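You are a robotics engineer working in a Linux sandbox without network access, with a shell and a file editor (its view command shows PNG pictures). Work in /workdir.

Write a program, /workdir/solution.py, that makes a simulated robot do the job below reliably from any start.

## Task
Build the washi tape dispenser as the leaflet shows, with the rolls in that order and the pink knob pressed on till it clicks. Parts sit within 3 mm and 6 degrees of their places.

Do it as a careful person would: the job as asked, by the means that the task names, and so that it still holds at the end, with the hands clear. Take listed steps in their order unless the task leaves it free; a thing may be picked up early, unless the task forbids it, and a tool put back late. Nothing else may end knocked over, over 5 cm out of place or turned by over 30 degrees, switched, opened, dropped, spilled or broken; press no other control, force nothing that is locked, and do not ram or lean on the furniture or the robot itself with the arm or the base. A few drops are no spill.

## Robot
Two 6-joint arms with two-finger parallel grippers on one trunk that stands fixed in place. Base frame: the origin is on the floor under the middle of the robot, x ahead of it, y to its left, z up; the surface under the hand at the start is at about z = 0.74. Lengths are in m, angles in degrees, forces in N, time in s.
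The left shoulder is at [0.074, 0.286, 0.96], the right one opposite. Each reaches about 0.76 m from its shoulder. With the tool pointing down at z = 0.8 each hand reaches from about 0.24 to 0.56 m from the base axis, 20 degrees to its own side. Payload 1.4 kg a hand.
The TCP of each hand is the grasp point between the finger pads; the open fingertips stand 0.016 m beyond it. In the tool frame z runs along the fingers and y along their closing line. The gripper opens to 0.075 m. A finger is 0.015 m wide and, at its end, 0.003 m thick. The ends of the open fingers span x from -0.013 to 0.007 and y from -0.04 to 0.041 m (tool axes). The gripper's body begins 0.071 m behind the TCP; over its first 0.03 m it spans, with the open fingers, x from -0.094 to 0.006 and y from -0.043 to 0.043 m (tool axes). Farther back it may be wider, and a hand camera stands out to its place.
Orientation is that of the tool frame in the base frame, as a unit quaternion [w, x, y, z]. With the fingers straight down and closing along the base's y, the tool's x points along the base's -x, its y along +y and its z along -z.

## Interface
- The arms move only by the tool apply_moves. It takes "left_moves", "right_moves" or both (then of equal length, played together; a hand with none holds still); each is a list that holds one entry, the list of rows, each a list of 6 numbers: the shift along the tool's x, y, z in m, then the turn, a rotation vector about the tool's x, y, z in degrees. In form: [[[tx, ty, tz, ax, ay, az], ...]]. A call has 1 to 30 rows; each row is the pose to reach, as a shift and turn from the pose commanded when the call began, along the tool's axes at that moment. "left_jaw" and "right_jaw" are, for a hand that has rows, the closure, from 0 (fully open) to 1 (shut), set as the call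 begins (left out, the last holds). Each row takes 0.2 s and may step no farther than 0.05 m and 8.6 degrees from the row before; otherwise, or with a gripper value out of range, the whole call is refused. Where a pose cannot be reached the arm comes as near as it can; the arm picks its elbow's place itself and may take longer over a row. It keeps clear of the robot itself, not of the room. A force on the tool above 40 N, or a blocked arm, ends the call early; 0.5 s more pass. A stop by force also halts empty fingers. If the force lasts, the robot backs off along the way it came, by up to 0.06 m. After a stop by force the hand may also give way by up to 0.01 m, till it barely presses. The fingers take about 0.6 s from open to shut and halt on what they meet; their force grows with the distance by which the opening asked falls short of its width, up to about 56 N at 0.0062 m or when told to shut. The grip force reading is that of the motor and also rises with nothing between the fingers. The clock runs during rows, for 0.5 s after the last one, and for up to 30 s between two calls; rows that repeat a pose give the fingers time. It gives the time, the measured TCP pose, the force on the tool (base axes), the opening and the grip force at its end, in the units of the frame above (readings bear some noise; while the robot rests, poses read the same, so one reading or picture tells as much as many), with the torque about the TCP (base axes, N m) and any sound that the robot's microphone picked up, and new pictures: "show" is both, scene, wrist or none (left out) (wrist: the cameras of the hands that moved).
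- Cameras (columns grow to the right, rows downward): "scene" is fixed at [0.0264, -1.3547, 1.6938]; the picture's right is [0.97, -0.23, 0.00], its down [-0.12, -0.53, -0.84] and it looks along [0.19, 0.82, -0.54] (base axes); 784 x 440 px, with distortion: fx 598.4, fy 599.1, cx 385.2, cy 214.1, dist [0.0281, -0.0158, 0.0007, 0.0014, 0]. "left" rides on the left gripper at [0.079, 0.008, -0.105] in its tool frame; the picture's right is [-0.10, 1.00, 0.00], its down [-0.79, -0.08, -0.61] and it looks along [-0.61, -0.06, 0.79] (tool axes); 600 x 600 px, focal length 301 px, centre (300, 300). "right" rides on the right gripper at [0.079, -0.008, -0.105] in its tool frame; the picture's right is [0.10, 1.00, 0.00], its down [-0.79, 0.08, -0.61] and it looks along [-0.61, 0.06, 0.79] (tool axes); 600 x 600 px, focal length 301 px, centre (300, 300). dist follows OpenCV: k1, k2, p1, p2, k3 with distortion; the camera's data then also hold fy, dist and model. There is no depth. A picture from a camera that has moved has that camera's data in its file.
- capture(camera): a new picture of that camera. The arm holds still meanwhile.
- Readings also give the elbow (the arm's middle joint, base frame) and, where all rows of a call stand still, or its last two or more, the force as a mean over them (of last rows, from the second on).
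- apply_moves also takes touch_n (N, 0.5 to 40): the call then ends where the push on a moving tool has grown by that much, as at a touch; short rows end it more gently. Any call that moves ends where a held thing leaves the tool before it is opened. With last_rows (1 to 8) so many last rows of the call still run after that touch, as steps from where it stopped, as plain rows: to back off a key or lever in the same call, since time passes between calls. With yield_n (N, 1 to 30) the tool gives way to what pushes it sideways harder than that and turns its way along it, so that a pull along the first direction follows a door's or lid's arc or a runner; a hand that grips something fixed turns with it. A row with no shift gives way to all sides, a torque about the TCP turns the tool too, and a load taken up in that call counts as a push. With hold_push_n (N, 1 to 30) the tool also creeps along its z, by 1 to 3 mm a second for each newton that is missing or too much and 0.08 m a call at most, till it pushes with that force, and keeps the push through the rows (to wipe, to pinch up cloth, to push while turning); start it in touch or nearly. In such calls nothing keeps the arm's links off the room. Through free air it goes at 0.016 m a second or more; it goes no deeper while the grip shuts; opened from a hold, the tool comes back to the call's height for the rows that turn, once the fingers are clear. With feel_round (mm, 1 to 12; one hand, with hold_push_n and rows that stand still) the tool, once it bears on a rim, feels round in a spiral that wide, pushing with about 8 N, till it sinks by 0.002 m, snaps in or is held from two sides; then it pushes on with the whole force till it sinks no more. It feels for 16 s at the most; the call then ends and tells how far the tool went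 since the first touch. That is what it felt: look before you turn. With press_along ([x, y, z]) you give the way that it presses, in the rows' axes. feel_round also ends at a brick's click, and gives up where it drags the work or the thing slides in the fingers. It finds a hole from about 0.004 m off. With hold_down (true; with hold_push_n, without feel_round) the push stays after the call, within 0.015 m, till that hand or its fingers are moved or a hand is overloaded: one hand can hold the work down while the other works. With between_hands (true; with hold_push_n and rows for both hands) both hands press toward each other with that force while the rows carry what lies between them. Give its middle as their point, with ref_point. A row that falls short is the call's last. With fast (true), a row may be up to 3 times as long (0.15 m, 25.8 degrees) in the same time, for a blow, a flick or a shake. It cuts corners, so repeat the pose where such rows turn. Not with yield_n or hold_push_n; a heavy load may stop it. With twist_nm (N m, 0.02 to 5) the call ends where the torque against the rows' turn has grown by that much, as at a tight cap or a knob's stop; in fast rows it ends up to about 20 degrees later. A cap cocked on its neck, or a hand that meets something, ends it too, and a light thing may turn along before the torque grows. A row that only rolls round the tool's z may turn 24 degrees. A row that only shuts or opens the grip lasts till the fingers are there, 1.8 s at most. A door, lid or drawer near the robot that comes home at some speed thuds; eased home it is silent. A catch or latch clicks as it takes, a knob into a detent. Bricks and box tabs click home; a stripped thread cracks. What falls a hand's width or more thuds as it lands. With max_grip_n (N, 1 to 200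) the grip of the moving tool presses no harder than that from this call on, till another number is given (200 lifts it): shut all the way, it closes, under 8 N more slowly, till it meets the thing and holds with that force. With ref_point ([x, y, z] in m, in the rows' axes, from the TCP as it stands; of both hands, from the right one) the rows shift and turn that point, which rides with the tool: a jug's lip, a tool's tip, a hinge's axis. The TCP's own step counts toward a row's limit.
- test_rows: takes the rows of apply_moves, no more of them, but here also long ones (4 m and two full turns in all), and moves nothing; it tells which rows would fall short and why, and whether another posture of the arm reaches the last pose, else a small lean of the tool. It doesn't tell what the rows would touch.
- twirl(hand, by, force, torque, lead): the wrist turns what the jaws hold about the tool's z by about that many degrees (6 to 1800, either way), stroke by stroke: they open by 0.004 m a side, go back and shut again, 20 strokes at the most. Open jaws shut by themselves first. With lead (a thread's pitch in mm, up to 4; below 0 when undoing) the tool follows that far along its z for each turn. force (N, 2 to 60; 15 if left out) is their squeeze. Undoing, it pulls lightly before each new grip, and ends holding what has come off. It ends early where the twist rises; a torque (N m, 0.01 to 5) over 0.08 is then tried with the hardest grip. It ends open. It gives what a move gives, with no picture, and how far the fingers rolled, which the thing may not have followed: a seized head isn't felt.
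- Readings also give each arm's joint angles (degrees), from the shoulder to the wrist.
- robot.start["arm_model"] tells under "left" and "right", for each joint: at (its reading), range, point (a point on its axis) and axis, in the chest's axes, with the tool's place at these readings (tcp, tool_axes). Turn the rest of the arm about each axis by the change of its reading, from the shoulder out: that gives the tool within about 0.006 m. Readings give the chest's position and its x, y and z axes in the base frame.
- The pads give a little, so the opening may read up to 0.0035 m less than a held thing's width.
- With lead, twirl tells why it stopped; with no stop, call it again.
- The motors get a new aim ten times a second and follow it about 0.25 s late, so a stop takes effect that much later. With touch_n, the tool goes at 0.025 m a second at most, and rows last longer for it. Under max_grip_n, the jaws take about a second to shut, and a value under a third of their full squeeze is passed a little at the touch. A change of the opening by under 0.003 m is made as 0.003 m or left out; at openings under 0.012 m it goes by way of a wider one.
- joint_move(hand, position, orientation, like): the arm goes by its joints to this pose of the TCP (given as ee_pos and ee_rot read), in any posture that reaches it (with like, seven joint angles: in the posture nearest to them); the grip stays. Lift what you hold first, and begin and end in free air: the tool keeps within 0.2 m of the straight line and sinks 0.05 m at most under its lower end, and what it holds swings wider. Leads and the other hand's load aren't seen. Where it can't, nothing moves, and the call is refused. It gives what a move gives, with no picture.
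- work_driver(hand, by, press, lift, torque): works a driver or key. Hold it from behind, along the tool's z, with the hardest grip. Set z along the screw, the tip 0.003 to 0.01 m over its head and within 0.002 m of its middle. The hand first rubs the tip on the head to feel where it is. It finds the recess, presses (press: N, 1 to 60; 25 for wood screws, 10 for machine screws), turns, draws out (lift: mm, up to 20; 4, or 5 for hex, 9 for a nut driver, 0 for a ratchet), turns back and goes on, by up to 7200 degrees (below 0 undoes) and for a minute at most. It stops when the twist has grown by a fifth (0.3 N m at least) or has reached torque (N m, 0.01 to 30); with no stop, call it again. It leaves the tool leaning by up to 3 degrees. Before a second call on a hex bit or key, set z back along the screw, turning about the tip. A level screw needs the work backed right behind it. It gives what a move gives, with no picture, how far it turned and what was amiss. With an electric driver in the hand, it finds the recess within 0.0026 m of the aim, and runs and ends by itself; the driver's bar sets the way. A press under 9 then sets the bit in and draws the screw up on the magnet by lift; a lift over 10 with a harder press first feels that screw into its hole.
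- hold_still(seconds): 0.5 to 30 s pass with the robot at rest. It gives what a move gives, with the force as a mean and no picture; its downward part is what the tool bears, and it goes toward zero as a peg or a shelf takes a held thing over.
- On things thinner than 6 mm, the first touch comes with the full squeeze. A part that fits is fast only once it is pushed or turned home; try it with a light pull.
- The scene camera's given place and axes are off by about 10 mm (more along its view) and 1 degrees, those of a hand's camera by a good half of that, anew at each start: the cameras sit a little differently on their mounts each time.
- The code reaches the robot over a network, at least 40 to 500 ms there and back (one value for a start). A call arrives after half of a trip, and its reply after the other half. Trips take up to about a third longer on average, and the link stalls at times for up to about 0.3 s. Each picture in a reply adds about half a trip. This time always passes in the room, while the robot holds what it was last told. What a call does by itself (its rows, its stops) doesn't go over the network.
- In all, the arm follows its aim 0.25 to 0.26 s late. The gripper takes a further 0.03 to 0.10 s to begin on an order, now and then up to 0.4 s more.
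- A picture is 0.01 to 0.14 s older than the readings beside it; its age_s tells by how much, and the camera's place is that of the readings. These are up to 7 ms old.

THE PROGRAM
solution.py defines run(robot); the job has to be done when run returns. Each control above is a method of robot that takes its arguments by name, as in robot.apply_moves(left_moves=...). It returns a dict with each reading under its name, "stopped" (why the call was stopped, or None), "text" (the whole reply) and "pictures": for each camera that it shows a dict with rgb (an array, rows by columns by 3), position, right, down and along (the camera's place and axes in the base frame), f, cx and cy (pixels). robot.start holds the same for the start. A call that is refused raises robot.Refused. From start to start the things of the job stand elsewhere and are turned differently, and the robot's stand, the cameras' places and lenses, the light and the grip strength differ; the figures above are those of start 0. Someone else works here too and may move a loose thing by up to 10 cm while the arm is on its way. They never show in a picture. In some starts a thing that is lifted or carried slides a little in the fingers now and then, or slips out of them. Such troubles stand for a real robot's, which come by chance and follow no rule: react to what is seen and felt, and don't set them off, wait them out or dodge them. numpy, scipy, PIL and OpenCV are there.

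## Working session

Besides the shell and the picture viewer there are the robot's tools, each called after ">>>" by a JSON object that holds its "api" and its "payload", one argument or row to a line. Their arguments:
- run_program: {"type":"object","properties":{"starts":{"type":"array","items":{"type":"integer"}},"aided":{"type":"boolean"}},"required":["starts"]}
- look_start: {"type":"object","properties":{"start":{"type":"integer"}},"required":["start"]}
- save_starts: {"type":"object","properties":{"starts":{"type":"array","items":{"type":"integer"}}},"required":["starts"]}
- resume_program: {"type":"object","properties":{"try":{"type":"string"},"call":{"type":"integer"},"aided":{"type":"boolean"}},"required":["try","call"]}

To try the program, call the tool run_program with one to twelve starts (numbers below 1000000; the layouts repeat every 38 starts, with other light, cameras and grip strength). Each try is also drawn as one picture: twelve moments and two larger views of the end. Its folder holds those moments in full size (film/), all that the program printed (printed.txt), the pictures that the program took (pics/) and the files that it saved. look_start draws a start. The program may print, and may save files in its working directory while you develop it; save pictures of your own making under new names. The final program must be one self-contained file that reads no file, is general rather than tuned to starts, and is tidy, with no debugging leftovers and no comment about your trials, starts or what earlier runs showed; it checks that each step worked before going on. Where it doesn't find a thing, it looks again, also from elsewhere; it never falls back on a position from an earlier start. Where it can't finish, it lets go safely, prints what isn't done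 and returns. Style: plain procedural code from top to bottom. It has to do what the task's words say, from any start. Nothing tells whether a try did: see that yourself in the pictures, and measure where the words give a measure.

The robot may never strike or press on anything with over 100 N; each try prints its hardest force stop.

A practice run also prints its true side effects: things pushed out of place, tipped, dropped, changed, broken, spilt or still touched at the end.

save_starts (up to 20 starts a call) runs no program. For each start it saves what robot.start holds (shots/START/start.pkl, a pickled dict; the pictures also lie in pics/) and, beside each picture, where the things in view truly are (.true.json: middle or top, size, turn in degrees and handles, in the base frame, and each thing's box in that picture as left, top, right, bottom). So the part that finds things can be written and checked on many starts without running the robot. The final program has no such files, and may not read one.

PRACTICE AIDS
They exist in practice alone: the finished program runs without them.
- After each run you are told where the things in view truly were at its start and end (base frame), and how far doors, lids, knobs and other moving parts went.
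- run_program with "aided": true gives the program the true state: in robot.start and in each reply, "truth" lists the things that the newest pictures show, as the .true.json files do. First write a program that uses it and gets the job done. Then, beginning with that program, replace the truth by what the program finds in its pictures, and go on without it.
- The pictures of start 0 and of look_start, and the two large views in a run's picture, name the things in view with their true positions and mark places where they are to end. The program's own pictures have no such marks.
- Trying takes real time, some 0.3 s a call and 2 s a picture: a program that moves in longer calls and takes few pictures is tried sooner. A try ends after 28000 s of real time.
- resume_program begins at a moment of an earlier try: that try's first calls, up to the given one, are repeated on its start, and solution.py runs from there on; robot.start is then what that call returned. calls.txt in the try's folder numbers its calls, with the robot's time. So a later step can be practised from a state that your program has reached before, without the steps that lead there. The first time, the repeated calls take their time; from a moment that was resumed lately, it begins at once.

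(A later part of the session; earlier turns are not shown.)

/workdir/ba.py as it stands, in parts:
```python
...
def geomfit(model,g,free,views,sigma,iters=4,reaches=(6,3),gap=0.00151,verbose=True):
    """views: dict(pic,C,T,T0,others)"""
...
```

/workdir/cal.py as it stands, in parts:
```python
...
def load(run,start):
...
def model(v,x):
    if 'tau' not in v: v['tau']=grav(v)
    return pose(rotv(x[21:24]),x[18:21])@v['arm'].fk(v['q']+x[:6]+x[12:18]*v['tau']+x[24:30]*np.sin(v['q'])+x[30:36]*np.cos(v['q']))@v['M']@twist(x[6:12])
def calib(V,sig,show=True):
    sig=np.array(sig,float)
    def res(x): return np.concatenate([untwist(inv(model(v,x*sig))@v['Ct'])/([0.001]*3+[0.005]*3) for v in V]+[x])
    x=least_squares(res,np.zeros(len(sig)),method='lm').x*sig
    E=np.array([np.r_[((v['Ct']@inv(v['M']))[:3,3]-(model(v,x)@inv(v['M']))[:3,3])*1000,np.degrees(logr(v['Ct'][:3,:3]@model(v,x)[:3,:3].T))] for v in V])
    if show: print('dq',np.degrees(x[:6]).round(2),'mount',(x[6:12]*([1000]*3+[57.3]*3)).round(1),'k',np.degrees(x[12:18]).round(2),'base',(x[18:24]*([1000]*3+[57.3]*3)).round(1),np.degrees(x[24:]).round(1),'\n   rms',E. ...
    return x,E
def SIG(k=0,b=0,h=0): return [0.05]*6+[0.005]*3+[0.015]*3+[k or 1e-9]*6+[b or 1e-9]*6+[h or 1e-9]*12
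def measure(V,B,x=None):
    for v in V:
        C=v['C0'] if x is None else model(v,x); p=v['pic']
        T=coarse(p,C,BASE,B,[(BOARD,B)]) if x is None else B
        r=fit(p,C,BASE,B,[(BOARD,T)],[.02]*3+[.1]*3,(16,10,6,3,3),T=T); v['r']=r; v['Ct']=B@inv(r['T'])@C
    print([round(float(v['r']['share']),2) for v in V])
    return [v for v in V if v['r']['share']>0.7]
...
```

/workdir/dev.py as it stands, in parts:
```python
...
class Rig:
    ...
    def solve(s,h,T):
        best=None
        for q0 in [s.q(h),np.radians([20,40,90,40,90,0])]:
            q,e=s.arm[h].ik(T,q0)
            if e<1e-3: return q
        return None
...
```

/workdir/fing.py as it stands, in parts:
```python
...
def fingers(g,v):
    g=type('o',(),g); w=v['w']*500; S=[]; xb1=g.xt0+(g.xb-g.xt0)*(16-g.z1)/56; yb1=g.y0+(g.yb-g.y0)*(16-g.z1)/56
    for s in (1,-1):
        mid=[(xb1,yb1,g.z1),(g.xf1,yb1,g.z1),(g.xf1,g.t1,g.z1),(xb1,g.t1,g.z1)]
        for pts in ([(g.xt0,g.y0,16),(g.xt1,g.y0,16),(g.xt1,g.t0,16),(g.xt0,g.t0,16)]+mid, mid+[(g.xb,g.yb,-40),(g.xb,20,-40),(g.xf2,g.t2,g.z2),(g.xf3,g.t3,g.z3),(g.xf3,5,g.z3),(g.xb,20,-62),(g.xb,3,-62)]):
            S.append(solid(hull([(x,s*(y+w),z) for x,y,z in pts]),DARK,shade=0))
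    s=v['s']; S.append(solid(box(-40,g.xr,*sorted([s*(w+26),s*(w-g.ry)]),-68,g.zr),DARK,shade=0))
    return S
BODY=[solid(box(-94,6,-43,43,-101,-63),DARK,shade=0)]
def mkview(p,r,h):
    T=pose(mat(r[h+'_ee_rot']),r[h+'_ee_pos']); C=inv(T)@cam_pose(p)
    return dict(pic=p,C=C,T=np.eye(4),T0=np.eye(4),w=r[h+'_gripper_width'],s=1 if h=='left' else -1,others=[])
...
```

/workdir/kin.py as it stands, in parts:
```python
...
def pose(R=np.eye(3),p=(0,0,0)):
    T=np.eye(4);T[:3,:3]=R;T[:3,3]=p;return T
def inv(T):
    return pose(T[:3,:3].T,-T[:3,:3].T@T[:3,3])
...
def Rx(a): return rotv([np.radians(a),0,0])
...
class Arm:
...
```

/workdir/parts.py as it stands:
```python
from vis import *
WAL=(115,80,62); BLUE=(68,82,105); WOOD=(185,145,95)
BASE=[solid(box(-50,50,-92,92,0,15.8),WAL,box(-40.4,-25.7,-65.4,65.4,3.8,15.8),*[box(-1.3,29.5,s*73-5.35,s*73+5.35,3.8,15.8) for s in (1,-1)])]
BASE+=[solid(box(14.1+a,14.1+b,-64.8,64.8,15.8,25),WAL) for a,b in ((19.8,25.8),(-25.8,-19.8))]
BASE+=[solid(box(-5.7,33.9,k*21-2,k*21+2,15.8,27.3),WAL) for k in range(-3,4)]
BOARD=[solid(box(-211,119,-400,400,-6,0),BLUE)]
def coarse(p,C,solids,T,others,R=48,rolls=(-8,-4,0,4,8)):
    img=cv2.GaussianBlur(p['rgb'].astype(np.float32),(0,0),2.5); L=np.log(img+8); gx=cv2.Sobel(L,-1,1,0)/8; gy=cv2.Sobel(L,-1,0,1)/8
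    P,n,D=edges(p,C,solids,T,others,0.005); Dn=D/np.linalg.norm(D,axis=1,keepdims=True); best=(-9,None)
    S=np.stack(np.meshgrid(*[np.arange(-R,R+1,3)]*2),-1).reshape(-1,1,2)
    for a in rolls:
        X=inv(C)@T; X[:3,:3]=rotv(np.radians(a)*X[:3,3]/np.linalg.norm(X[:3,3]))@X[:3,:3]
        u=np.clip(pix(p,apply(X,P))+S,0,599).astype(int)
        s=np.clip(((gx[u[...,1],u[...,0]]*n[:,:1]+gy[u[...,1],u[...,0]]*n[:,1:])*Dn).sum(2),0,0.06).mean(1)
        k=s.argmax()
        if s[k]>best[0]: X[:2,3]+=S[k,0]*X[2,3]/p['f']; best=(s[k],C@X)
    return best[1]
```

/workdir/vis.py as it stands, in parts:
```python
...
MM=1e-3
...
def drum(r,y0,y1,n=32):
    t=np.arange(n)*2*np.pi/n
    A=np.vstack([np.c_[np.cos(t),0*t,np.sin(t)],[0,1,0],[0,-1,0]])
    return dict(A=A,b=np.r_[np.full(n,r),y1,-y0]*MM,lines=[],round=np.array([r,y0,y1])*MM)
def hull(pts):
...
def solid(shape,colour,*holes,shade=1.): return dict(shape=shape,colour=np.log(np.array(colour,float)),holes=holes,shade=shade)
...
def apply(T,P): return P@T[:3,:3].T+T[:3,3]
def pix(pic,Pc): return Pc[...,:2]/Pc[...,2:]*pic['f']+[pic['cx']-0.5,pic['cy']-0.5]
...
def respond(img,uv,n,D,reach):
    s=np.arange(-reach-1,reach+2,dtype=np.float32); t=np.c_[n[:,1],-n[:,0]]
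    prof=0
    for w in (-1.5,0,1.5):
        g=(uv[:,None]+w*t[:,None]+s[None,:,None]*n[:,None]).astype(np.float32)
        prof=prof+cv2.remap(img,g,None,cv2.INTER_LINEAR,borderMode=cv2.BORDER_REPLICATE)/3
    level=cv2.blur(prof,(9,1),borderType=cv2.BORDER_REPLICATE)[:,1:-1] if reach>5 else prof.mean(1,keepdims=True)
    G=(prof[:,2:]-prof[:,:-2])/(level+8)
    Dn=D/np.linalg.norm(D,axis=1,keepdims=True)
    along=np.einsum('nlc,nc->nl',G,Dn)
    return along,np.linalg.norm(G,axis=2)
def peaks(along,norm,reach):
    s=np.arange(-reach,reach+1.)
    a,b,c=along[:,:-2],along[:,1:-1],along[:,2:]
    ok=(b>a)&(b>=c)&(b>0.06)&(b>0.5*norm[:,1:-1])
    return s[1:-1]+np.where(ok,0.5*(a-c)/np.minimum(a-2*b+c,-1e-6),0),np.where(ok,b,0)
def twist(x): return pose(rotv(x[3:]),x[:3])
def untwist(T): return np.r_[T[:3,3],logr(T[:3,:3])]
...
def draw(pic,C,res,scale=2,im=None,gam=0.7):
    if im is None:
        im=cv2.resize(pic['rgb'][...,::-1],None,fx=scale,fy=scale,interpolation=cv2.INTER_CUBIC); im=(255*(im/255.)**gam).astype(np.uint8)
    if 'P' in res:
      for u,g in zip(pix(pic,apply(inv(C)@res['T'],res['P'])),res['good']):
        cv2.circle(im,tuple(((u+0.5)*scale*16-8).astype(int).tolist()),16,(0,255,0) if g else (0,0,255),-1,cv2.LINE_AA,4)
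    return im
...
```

View /workdir/v/m.jpg

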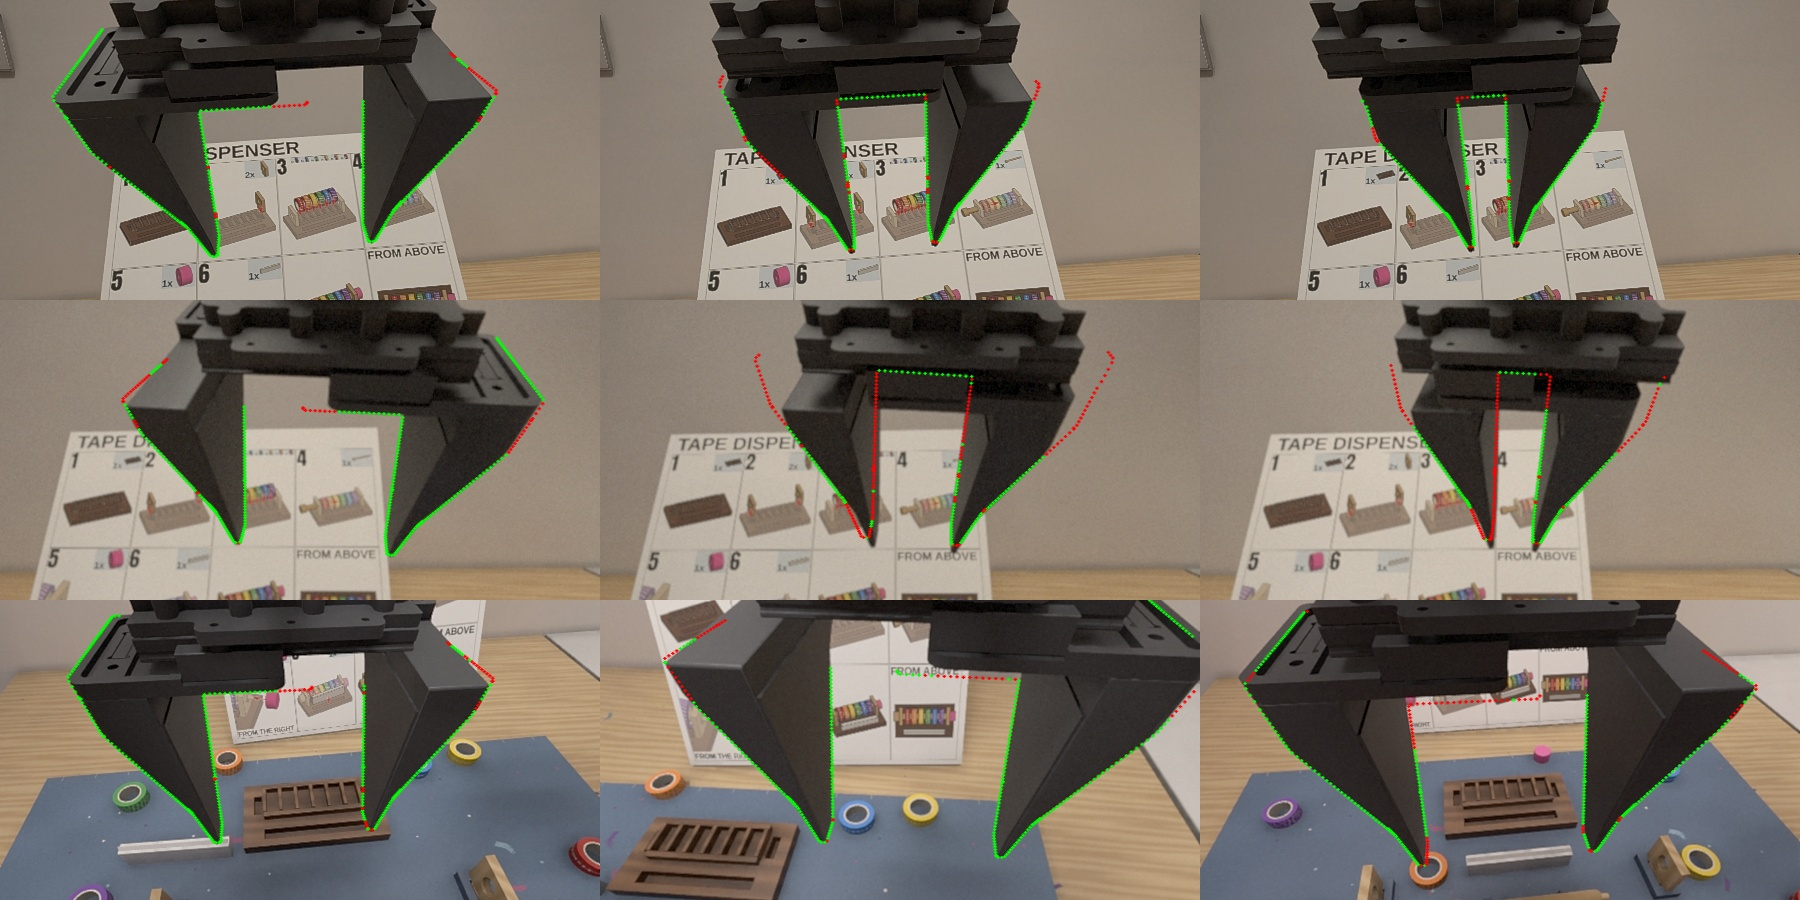

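```bash
cd /workdir; cat > fing2.py <<'E'
exec(open('/workdir/fing.py').read().split("if __name__")[0])
# polylines on the +y finger: inner back edge -> tip -> outer front edge
V0=np.array([(-45,2,-30),(-25,1,-7),(-5,0,16),(6.5,0,16),(6.5,3,16),(6.5,9.3,-3),(6.5,18,-24),(6.5,26.5,-45)],float)
RK=np.array([6.5,-61.])
def samples(V,RK,w,s0):
    P=[];Tn=[];sg=[]
    for s in (1,-1):
        U=(V+[0,w*500,0])*[1,s,1]*MM
        for i,(a,b) in enumerate(zip(U,U[1:])):
            n=[14,14,4,2,12,14,14][i]; t=(np.arange(n)+0.5)/n
            if i==2 and w<0.05: t=t*0+0.5
            P.append(a+(b-a)*t[:,None]); Tn.append(np.tile((b-a)*s,(n,1)))
    y=s0*(w*500-np.linspace(1,min(17,w*1000-4),10)); P.append(np.c_[0*y+RK[0],y,0*y+RK[1]]*MM); Tn.append(np.tile([0,0.01,0],(10,1)))
    return np.vstack(P),np.vstack(Tn)
def meas(v,T,V,RK,reach):
    pic=v['pic']; img=pic.setdefault('img',cv2.GaussianBlur(pic['rgb'].astype(np.float32),(0,0),0.6))
    P,Tn=samples(V,RK,v['w'],v['s']); X=inv(v['C'])@T; uv=pix(pic,apply(X,P)); t=pix(pic,apply(X,P+Tn*1e-3))-uv; t/=np.linalg.norm(t,axis=1)[:,None]
    n=np.c_[t[:,1],-t[:,0]]*SGN
    at,val=peaks(*respond(img,uv,n,np.ones((len(P),3)),reach),reach); sc=np.minimum(val/0.5,1)/(1+(at/(reach*.6))**2); j=sc.argmax(1); i=np.arange(len(P))
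    return P,n,at[i,j],np.minimum(val[i,j]/0.4,1)*((uv>5)&(uv<594)).all(1),X,uv
SGN=1
if __name__=='__main__':
    groups=[]
    for run,ks,m in (('005_start12',[26,27,28,29],[-4.5,-.2,-8.6,.4,.3,.6]),('005_start12',[59,60,61,62],[6.8,-2.4,-13,-.6,.1,.2]),('005_start2',[26,27,28,29],[-5.6,.3,6.5,.1,0,.1]),('005_start2',[60,61,62,63],[-2.4,-6.2,0,-.1,.4,-.3])):
        vs=[mkview(d['pic'],d['read'],d['hand']) for k in ks for d in [pickle.load(open(f'runs/{run}/s{k:03d}.pkl','rb'))]]
        groups.append(dict(vs=vs,m=m))
    for s in range(0,40):
        st=pickle.load(open(f'shots/{s}/start.pkl','rb'))
        for h in('left','right'): groups.append(dict(vs=[mkview(st['pictures'][h],st,h)]))
    F=pickle.load(open('/tmp/F.pkl','rb'))
    for g in groups:
        v=g['vs'][0]; T=coarse(v['pic'],v['C'],fingers(F,v)+BODY,np.eye(4),[],rolls=(0,))
        g['T']=fit(v['pic'],v['C'],fingers(F,v)+BODY,np.eye(4),[],[.006]*3+[.004]*3,(24,16,10),T=T)['T']
    v=groups[0]['vs'][0]; a=meas(v,groups[0]['T'],V0,RK,6)[3].mean(); SGN=-1
    if meas(v,groups[0]['T'],V0,RK,6)[3].mean()<a: SGN=1
    print('SGN',SGN)
    x0=np.r_[V0.ravel(),RK]; x=x0.copy(); sig=np.full(len(x),5.); sig[[8,11,14]]=0.3; sig[[2,5,20,23]]=0.1
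    un=lambda x:(x[:-2].reshape(-1,3),x[-2:])
    for it,reach in enumerate([12,10,8,6,6,5,4,4,4,3,3,3]):
        A=np.diag(1/sig**2); b=A@(x0-x); keep=[]
        for g in groups:
            v=g['vs'][0]; C=v['C']; Ad=np.zeros((6,6)); m=untwist(inv(C)@inv(g['T'])@C)
            for k in range(6): Ad[:,k]=(untwist(inv(C)@inv(g['T']@twist(np.eye(6)[k]*1e-6))@C)-m)/1e-6
            W=np.diag(1/np.array([.005]*3+[.008]*3)**2)*3; H=Ad.T@W@Ad; h=-Ad.T@W@m; K=np.zeros((len(x),6)); ee=[]
            for v in g['vs']:
                P,n,e,w,X,uv=meas(v,g['T'],*un(x),reach); w=w/(1+(e/max(0.7,reach/4))**2)**2*0.3; ee.append(e[w>0]); v['dbg']=(uv,e,w)
                Jp=jac(v['pic'],X,P,n); Jg=np.array([(Jp[:,:3]*(samples(*un(x+d*1e-3),v['w'],v['s'])[0]-P)).sum(1)/1e-3 for d in np.eye(len(x))]).T
                H+=Jp.T@(Jp*w[:,None]); h+=Jp.T@(w*e); K+=Jg.T@(Jp*w[:,None]); A+=Jg.T@(Jg*w[:,None]); b+=Jg.T@(w*e)
            A-=K@np.linalg.solve(H,K.T); b-=K@np.linalg.solve(H,h); keep.append((H,h,K)); g['q']=(abs(np.concatenate(ee))<1).mean(); g['mm']=m*([1000]*3+[57.3]*3)
        d=np.linalg.solve(A,b); x+=d
        for g,(H,h,K) in zip(groups,keep): g['T']=g['T']@twist(np.linalg.solve(H,h-K.T@d))
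    print(un(x)[0].round(1),un(x)[1].round(1)); print(np.array([g['q'] for g in groups]).round(2))
    for g in groups[:4]: print(g['mm'].round(1),g['m'])
    for s in (12,2): print(groups[4+2*s]['mm'].round(1),groups[5+2*s]['mm'].round(1))
    X=np.array([g['mm'] for g in groups[4:] if g['q']>0.8]); print(X.mean(0),X.std(0))
    ims=[]
    for v in groups[0]['vs'][::2]+groups[1]['vs'][::2]:
        im=cv2.resize(v['pic']['rgb'][...,::-1],None,fx=2,fy=2,interpolation=cv2.INTER_CUBIC)
        for u,e,w in zip(*v['dbg']): cv2.circle(im,tuple(((u+0.5)*32-8).astype(int).tolist()),20,(0,255,0) if abs(e)<0.7 and w else (0,0,255),-1,cv2.LINE_AA,4)
        ims.append(im[::-1,::-1][300:740,150:1050])
    cv2.imwrite('v/m.jpg',np.vstack([np.hstack(ims[:2]),np.hstack(ims[2:])]))
E
python3 fing2.py
```

```text
SGN 1
[[-46.9   2.1 -30. ]
 [-25.2   0.4  -7. ]
 [ -6.1   0.   15.9]
 [  5.2   0.1  16. ]
 [  5.7   2.6  16. ]
 [  5.6   7.5 -10.8]
 [  5.7  12.9 -24. ]
 [  5.6  21.9 -45. ]] [  8.3 -64.3]
[0.72 0.76 0.97 0.99 0.56 1.   0.99 0.99 1.   0.99 0.99 0.95 0.99 0.99 0.79 0.99 0.96 0.68 0.99 0.97 1.   0.99 0.98 1.   0.99 0.96 0.99 1.   0.85 0.72 0.99 0.99 0.98
 0.77 0.99 0.71 0.95 1.   0.99 0.97 1.   0.97 0.97 0.96 1.   0.99 0.96 0.96 0.99 0.99 0.99 0.99 0.9  0.97 0.94 1.   1.   0.98 0.99 0.9  0.99 1.   0.97 0.98 0.97 0.99
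 1.   0.98 1.   0.67 0.99 0.99 0.99 0.98 0.99 1.   0.98 0.96 0.99 0.99 0.97 0.62 0.97 0.97]
[-3.8 -0.8 -4.8 -0.  -0.1  0.3] [-4.5, -0.2, -8.6, 0.4, 0.3, 0.6]
[ 6.1 -1.4 -9.5 -0.   0.2  0.1] [6.8, -2.4, -13, -0.6, 0.1, 0.2]
[-4.8  1.3  6.9 -0.1 -0.2  0.2] [-5.6, 0.3, 6.5, 0.1, 0, 0.1]
[-1.5 -3.3 -1.6 -0.1  0.1 -0.1] [-2.4, -6.2, 0, -0.1, 0.4, -0.3]
[-4.1 -1.8 -1.1  0.1 -0.1  0. ] [ 5.5 -2.8 -4.9  0.1  0.1 -0.1]
[-5.2  1.3  6.6 -0.1 -0.   0.2] [-1.2 -3.  -1.6 -0.1  0.1  0.1]
[-0.0331  0.3764  0.3057 -0.0042 -0.0119 -0.0278] [3.0438 2.9586 5.2153 0.1111 0.0977 0.1865]
```

View /workdir/v/m.jpg

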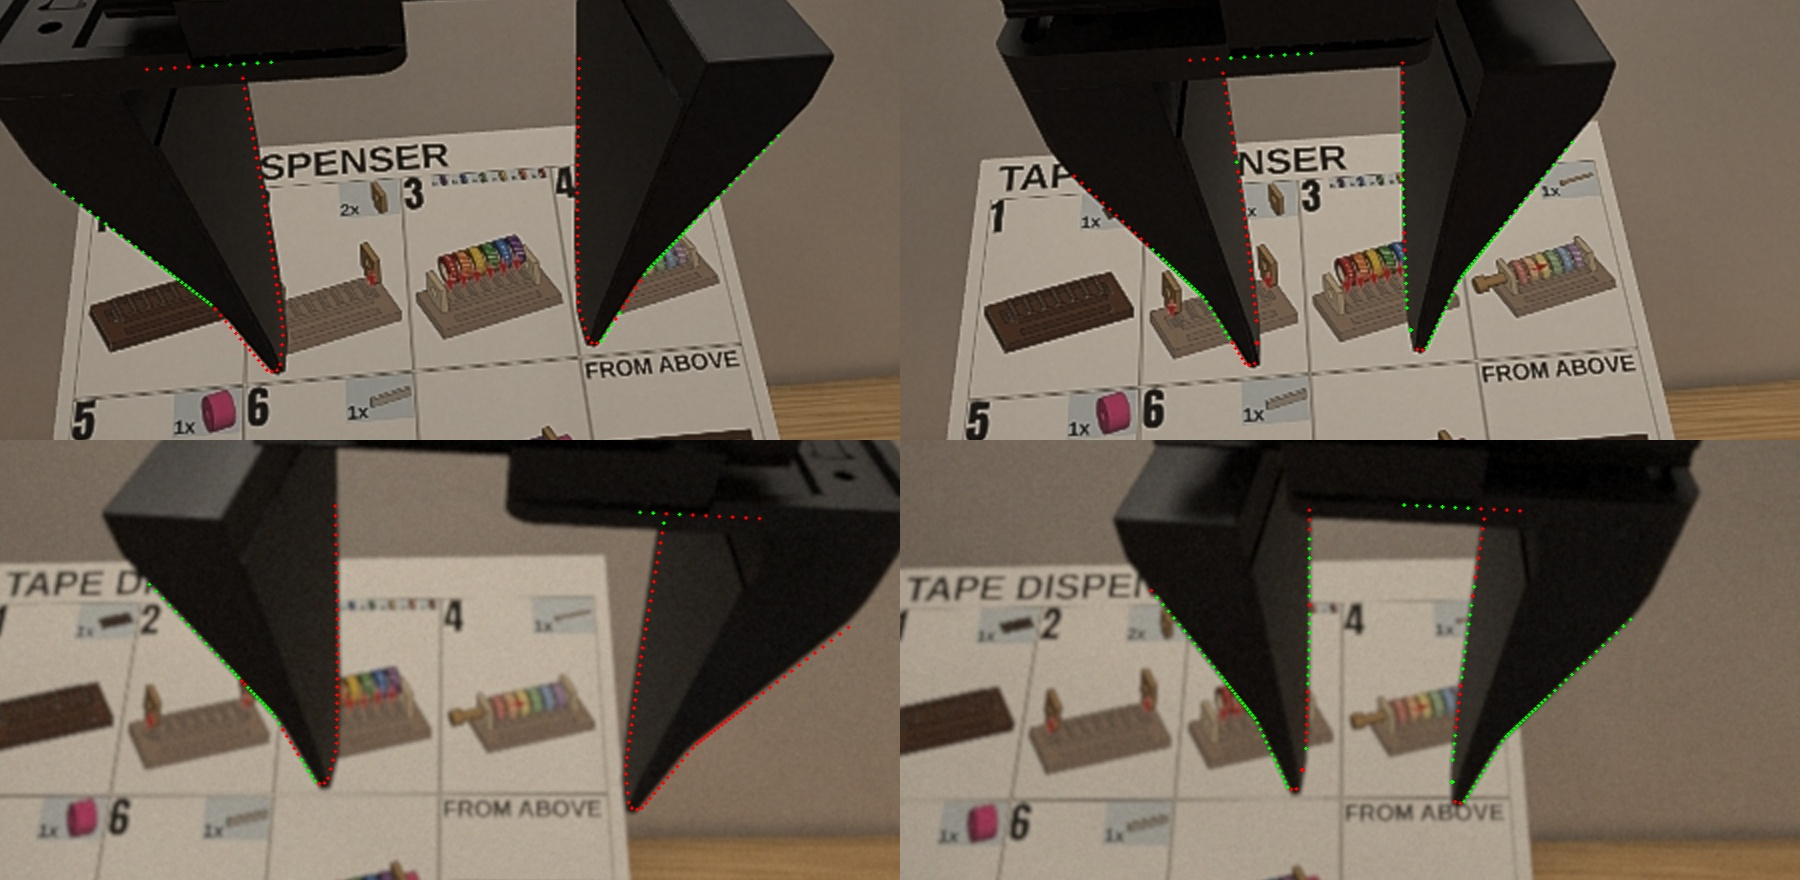

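```bash
cd /workdir; python3 - <<'E'
import pickle,numpy as np
for s in range(0,40,3):
    st=pickle.load(open(f'shots/{s}/start.pkl','rb'))
    print(s,[(st['pictures'][h]['f'],st['pictures'][h]['cx'],st['pictures'][h]['cy'],st['pictures'][h].get('dist')) for h in('left','right')], st['pictures']['scene']['f'])
E
```

```text
0 [(301.3, 300.0, 300.0, None), (301.3, 300.0, 300.0, None)] 598.4
3 [(301.3, 300.0, 300.0, None), (301.3, 300.0, 300.0, None)] 598.4
6 [(301.3, 300.0, 300.0, None), (301.3, 300.0, 300.0, None)] 491.4
9 [(301.3, 300.0, 300.0, None), (301.3, 300.0, 300.0, None)] 598.4
12 [(301.3, 300.0, 300.0, None), (301.3, 300.0, 300.0, None)] 504.7
15 [(301.3, 300.0, 300.0, None), (301.3, 300.0, 300.0, None)] 598.4
18 [(301.3, 300.0, 300.0, None), (301.3, 300.0, 300.0, None)] 509.0
21 [(301.3, 300.0, 300.0, None), (301.3, 300.0, 300.0, None)] 477.6
24 [(301.3, 300.0, 300.0, None), (301.3, 300.0, 300.0, None)] 468.7
27 [(301.3, 300.0, 300.0, None), (301.3, 300.0, 300.0, None)] 394.9
30 [(301.3, 300.0, 300.0, None), (301.3, 300.0, 300.0, None)] 598.4
33 [(301.3, 300.0, 300.0, None), (301.3, 300.0, 300.0, None)] 598.4
36 [(301.3, 300.0, 300.0, None), (301.3, 300.0, 300.0, None)] 598.4
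39 [(301.3, 300.0, 300.0, None), (301.3, 300.0, 300.0, None)] 516.5
```

```bash
cd /workdir; python3 - <<'E'
s=open('fing2.py').read()
s=s.replace("""        v=g['vs'][0]; T=coarse(v['pic'],v['C'],fingers(F,v)+BODY,np.eye(4),[],rolls=(0,))
        g['T']=fit(v['pic'],v['C'],fingers(F,v)+BODY,np.eye(4),[],[.006]*3+[.004]*3,(24,16,10),T=T)['T']
""","""        v=g['vs'][0]; p=v['pic']; P,Tn=samples(V0,RK,v['w'],v['s']); P,Tn=P[:-10],Tn[:-10]; X=inv(v['C']); Pc=apply(X,P)
        t=pix(p,apply(X,P+Tn*1e-3))-pix(p,Pc); t/=np.linalg.norm(t,axis=1)[:,None]; n=np.c_[t[:,1],-t[:,0]]
        L=np.log(cv2.GaussianBlur(p['rgb'].astype(np.float32).mean(2),(0,0),2.5)+15); gx=cv2.Sobel(L,-1,1,0)/8; gy=cv2.Sobel(L,-1,0,1)/8
        S=np.stack(np.meshgrid(np.arange(-14,15),np.arange(-14,15),np.arange(-20,21,2)),-1).reshape(-1,1,3)*MM
        u=np.clip(pix(p,Pc+S)+.5,0,599).astype(int); sc=np.clip(gx[u[...,1],u[...,0]]*n[:,0]+gy[u[...,1],u[...,0]]*n[:,1],0,0.1).mean(1)
        g['T']=v['C']@pose(p=S[sc.argmax(),0])@X
""")
s=s.replace("V0=np.array([(-45,2,-30),(-25,1,-7),(-5,0,16),(6.5,0,16),(6.5,3,16),(6.5,9.3,-3),(6.5,18,-24),(6.5,26.5,-45)],float)\nRK=np.array([6.5,-61.])","V0=np.array([(-46,2,-29),(-25,.4,-7),(-6,0,16),(5.5,0,16),(5.7,2.6,16),(5.7,7.5,-10.8),(5.7,13,-24),(5.7,22,-45)],float)\nRK=np.array([8.3,-64.])")
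s=s.replace("[12,10,8,6,6,5,4,4,4,3,3,3]","[6,6,5,4,4,4,3,3,3,3]").replace("(abs(np.concatenate(ee))<1)","(abs(np.concatenate(ee))<0.6)")
s=s.replace("np.array([.005]*3+[.008]*3)**2)*3","np.array([.005]*3+[.008]*3)**2)")
open('fing2.py','w').write(s)
E
python3 fing2.py
```

```text
SGN 1
[[-46.6   2.1 -29. ]
 [-26.2   0.5  -7. ]
 [ -6.8   0.1  15.9]
 [  4.7   0.1  16. ]
 [  5.3   2.7  16.1]
 [  5.3   7.5 -11. ]
 [  5.5  12.7 -24. ]
 [  5.5  21.5 -45. ]] [  7.1 -63.9]
[0.97 0.87 0.93 0.84 0.98 0.98 0.98 0.99 0.99 0.96 0.99 0.92 0.97 0.95 0.91 0.93 0.93 0.97 0.98 0.97 0.99 0.99 0.94 0.99 0.97 0.93 1.   0.99 0.97 0.95 0.97 0.98 0.97
 0.96 0.98 0.91 0.91 0.98 0.97 0.97 0.94 0.93 0.94 0.94 0.99 0.96 0.99 0.95 0.97 0.91 0.99 0.73 0.99 0.97 0.89 0.99 0.98 0.93 0.99 0.84 0.96 0.99 0.96 0.92 0.97 0.99
 0.99 0.98 0.99 0.94 0.98 0.94 0.97 0.97 0.97 1.   0.97 0.96 0.92 0.99 0.96 0.94 0.93 0.95]
[-4.8  0.9 -8.3  0.1  0.4  0.4] [-4.5, -0.2, -8.6, 0.4, 0.3, 0.6]
[  7.1  -0.3 -13.3  -0.1  -0.2   0.3] [6.8, -2.4, -13, -0.6, 0.1, 0.2]
[-4.7  1.7  7.2 -0.  -0.2  0.2] [-5.6, 0.3, 6.5, 0.1, 0, 0.1]
[-1.6 -3.1 -1.4 -0.2  0.1 -0.1] [-2.4, -6.2, 0, -0.1, 0.4, -0.3]
[-4.2  0.9 -8.8  0.1  0.2  0.4] [  6.   -0.3 -13.3  -0.2   0.2   0.2]
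[-5.2  1.6  6.8 -0.1 -0.   0.2] [-1.3 -2.9 -1.5 -0.3  0.1  0.1]
[-0.0313  0.4474 -0.3718 -0.003  -0.0171 -0.0251] [3.1991 3.0402 6.8965 0.2071 0.1377 0.2577]
```

```bash
cd /workdir; cat > geo2.py <<'E'
exec(open('/workdir/cal.py').read().split("if __name__")[0])
import json
B=pose(p=[0.426,0.13,0.746]); A=load('004_start5',5); G=measure(A[:12],B); x,E=calib(G,SIG(0,0.01),False); G=measure(A[:12],B,x); x,E=calib(G,SIG(0.002,0.01),False)
def views(ks,T,m,g,oth=[]):
    out=[]
    for k in ks:
        v=A[k]; C=model(v,x); o=[(BOARD+BASE,B)]+oth
        T1=coarse(v['pic'],C,m(g),T,o,R=12,rolls=(0,))
        out.append(dict(pic=v['pic'],C=C,T=T1,T0=T,others=o))
    return out
def frustum(r0,y0,r1,y1,n=32):
    d=drum(max(r0,r1),y0,y1,n); t=np.arange(n)*2*np.pi/n; k=(r1-r0)/(y1-y0)
    N=np.c_[np.cos(t),0*t-k,np.sin(t)]/np.hypot(1,k); d['A'][:n]=N; d['b'][:n]=(r0-k*y0)/np.hypot(1,k)*MM; return d
ims=[]
def show(V,c,r=130):
    for v in V:
        u=pix(v['pic'],apply(inv(v['C'])@v['T'],np.array(c)*MM)).astype(int); im=cv2.copyMakeBorder(draw(v['pic'],v['C'],v['r'],2),400,400,400,400,0)
        ims.append(cv2.resize(im[400+2*(u[1]-r):400+2*(u[1]+r),400+2*(u[0]-r):400+2*(u[0]+r)][::-1,::-1],(450,450)))
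def cheek(g):
    g=type('o',(),g); return [solid(box(-g.w,g.w,-g.t,g.t,g.z0,g.z1),WOOD,drum(g.r,-g.t,g.t))]
g=dict(w=26,t=5,z0=-22,z1=19,r=10.5); HOLD=[solid(box(-30,30,-15,15,0,12),(55,66,85))]
Tc=pose(p=[0.29,0.3,0.781]); V=views([14,15,16,17,18],Tc,cheek,g,[(HOLD,pose(p=[0.29,0.3,0.746]))]); geomfit(cheek,g,list(g),V,[.001]*3+[.01]*3,6); print(np.mean([v['T'][:3,3] for v in V],0)); show(V[1:],[0,0,0],70)
def bar(g):
    g=type('o',(),g); return [solid(box(-g.t,g.t,-g.l,g.l,g.z0,g.z1),(200,200,200)),solid(hull([(sx*g.b,sy*g.l2,g.z1) for sx in(1,-1) for sy in(1,-1)]+[(0,sy*g.l2,g.z2) for sy in(1,-1)]),(170,170,170))]
g=dict(t=7,l=65,z0=0,z1=28,b=3,l2=64.9,z2=33); V=views(range(19,24),pose(p=[0.325,0.13,0.746]),bar,g); geomfit(bar,g,list(g),V,[.001]*3+[.01]*3,6); show([V[i] for i in(0,2,3,4)],[0,0,20],150)
def dowel(g):
    g=type('o',(),g); return [solid(drum(g.rh,g.yh,92.5),WOOD),solid(drum(g.r,g.ys,g.yh),WOOD),solid(drum(g.rp,g.yp,g.ys),WOOD)]
g=dict(rh=14.5,yh=77,r=9.5,ys=-80,rp=4.5,yp=-92.5); V=views(range(24,27),pose(p=[0.263,0.131,0.767]),dowel,g); geomfit(dowel,g,list(g),V,[.001]*3+[.01]*3,6); show(V[:1],[0,-75,0],40); show(V[:1],[0,75,0],60); show(V[1:],[0,-60,0],80)
cv2.imwrite('v/m.jpg',np.vstack([np.hstack(ims[i:i+4]) for i in(0,4,8)]))
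E
python3 geo2.py | sed 's/np.float64//g'
```

```text
[0.97, 0.92, 0.99, 0.98, 0.95, 1.0, 0.69, 0.8, 0.96, 0.73, 0.93, 0.95]
[0.97, 0.91, 0.99, 0.98, 0.95, 1.0, 0.94, 0.8, 0.96, 0.98, 0.93, 0.95]
[((0.85), 0.19), ((0.66), 0.32), ((0.68), 0.29), ((0.72), 0.28), ((0.7), 0.39)]
{'w': (25.99, 0.09), 't': (5.05, 0.03), 'z0': (-22.45, 0.22), 'z1': (19.74, 0.14), 'r': (10.47, 0.1)}
[0.2895 0.3009 0.7813]
[((0.67), 0.33), ((0.96), 0.22), ((0.82), 0.33), ((0.78), 0.23), ((0.97), 0.26)]
{'t': (6.95, 0.04), 'l': (65.03, 0.32), 'z0': (0.51, 0.73), 'z1': (28.32, 0.63), 'b': (2.88, 0.02), 'l2': (64.37, 0.32), 'z2': (33.91, 0.62)}
[((0.78), 0.48), ((0.7), 0.57), ((0.69), 0.31)]
{'rh': (13.88, 0.13), 'yh': (74.98, 0.18), 'r': (9.4, 0.04), 'ys': (-78.82, 0.58), 'rp': (3.75, 0.14), 'yp': (-90.89, 0.63)}
```

View /workdir/v/m.jpg

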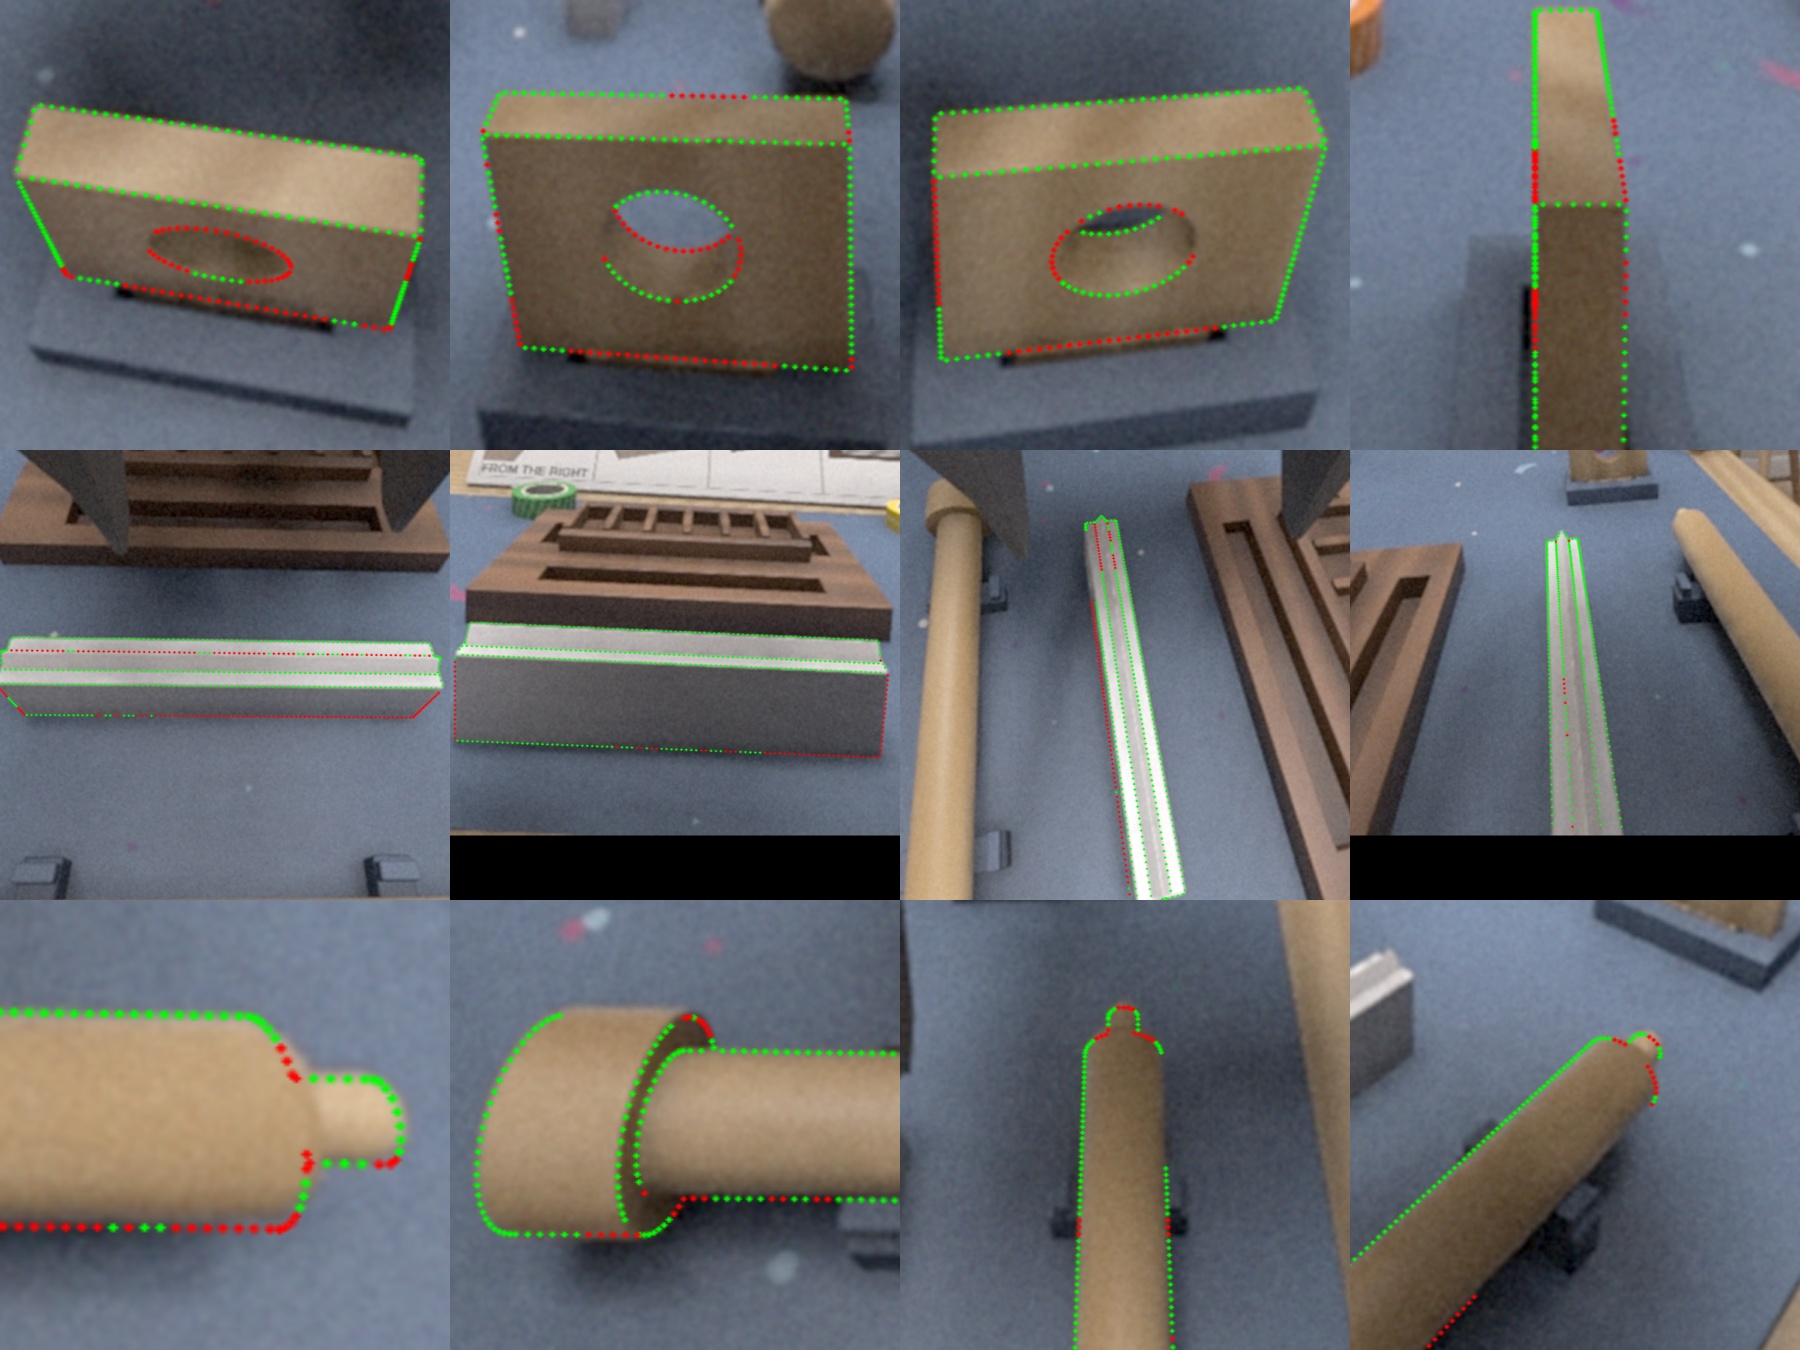

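```bash
cd /workdir; python3 - <<'E'
s=open('vis.py').read()
s=s.replace("""    Dn=D/np.linalg.norm(D,axis=1,keepdims=True)
    along=np.einsum('nlc,nc->nl',G,Dn)
    return along,np.linalg.norm(G,axis=2)""","""    Dn=D-0.8*D.mean(1,keepdims=True); Dn/=np.linalg.norm(Dn,axis=1,keepdims=True)
    norm=np.linalg.norm(G,axis=2)
    return np.sqrt(np.maximum(np.einsum('nlc,nc->nl',G,Dn),0)*norm),norm""")
s=s.replace("&(b>0.5*norm[:,1:-1])","&(b>0.45*norm[:,1:-1])")
open('vis.py','w').write(s)
E
cat > geo3.py <<'E'
exec(open('/workdir/cal.py').read().split("if __name__")[0])
out=pickle.load(open('/tmp/cal.pkl','rb')); ims=[]
def show(V,c,r=130):
    for v in V:
        u=pix(v['pic'],apply(inv(v['C'])@v['T'],np.array(c)*MM)).astype(int); im=cv2.copyMakeBorder(draw(v['pic'],v['C'],v['r'],2),400,400,400,400,0)
        ims.append(cv2.resize(im[400+2*(u[1]-r):400+2*(u[1]+r),400+2*(u[0]-r):400+2*(u[0]+r)][::-1,::-1],(400,400)))
VR=[];VK=[]
for run,st,b in (('005_start2',2,(0.476,0.08)),('005_start12',12,(0.476,-0.02))):
    A=load(run,st); B=pose(p=[*b,0.746])
    for h in('left','right'):
        G=out[run,h]
        for v in G: v['arm']=Arm(pickle.load(open(f'shots/{st}/start.pkl','rb')),h)
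        x=calib(G,SIG(0.003,0.01),False)[0]
        for v in A:
            if v['hand']==h and v['tag'] in('patterned roll','end knob'):
                C=model(v,x); c=min([np.array(t['centre']) for t in v['truth'] if t['name']==v['tag']],key=lambda c:np.linalg.norm(c-v['tcp'][:3,3]))
                T=pose(Rx(90),c); p=v['pic']; u=pix(p,apply(inv(C),c+[0.0185*(v['tag']!='end knob'),0,0.0075])).astype(int); col=np.median(p['rgb'][u[1]-1:u[1]+2,u[0]-1:u[0]+2].reshape(-1,3),0)+5
                print(v['f'],c,col); (VK if v['tag']=='end knob' else VR).append(dict(pic=p,C=C,T=T,T0=T,others=[(BOARD,B)],col=col))
def roll(g,v):
    g=type('o',(),g); return [solid(drum(g.r,-g.h,g.h),v['col'],drum(g.rc,-g.h,g.h)),solid(drum(g.rc,-g.h,g.h),(200,195,185),drum(g.ri,-g.h,g.h))]
def knob(g,v):
    g=type('o',(),g); return [solid(drum(g.r,-g.h,g.h),v['col'])]
for m,g,V in((roll,dict(r=22.5,rc=15,ri=12.5,h=7.5),VR),(knob,dict(r=14.5,h=9),VK)):
    geomfit(m,g,list(g),V,[.002,.0005,.002]+[.005]*3,5); show(V[::2] if m is roll else V,[0,0,0],70)
ims+=[0*ims[0]]*(-len(ims)%4)
cv2.imwrite('v/m.jpg',np.vstack([np.hstack(ims[i:i+4]) for i in range(0,len(ims),4)]))
E
python3 geo3.py | sed 's/np.float64//g'
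```

```text
runs/005_start2/s024.pkl [0.541 0.404 0.753] [51. 29. 65.]
runs/005_start2/s025.pkl [0.541 0.404 0.753] [67. 52. 65.]
runs/005_start2/s055.pkl [ 0.43  -0.076  0.753] [55. 58. 63.]
runs/005_start2/s056.pkl [ 0.43  -0.076  0.753] [114.  90.  34.]
runs/005_start2/s057.pkl [ 0.43  -0.076  0.753] [78. 61. 45.]
runs/005_start2/s058.pkl [ 0.57  -0.213  0.755] [132.  54.  80.]
runs/005_start2/s059.pkl [ 0.57  -0.213  0.755] [132.  64.  84.]
runs/005_start12/s024.pkl [0.507 0.229 0.753] [24. 43. 17.]
runs/005_start12/s025.pkl [0.507 0.229 0.753] [56. 65. 41.]
runs/005_start12/s055.pkl [ 0.479 -0.265  0.753] [163. 131.  37.]
runs/005_start12/s056.pkl [ 0.479 -0.265  0.753] [111.  86.  20.]
runs/005_start12/s057.pkl [ 0.479 -0.265  0.753] [74. 64. 46.]
runs/005_start12/s058.pkl [ 0.587 -0.089  0.755] [111.  49.  63.]
[((0.94), 0.35), ((0.93), 0.4), ((0.27), 0.67), ((1.0), 0.25), ((0.13), 0.52), ((0.97), 0.22), ((0.94), 0.31), ((0.95), 0.3), ((0.99), 0.34), ((0.98), 0.35)]
{'r': (22.46, 0.04), 'rc': (16.15, 0.03), 'ri': (14.35, 0.04), 'h': (7.57, 0.03)}
[((0.04), 0.33), ((0.9), 0.35), ((0.8), 0.38)]
{'r': (14.03, 0.08), 'h': (8.58, 0.07)}
```

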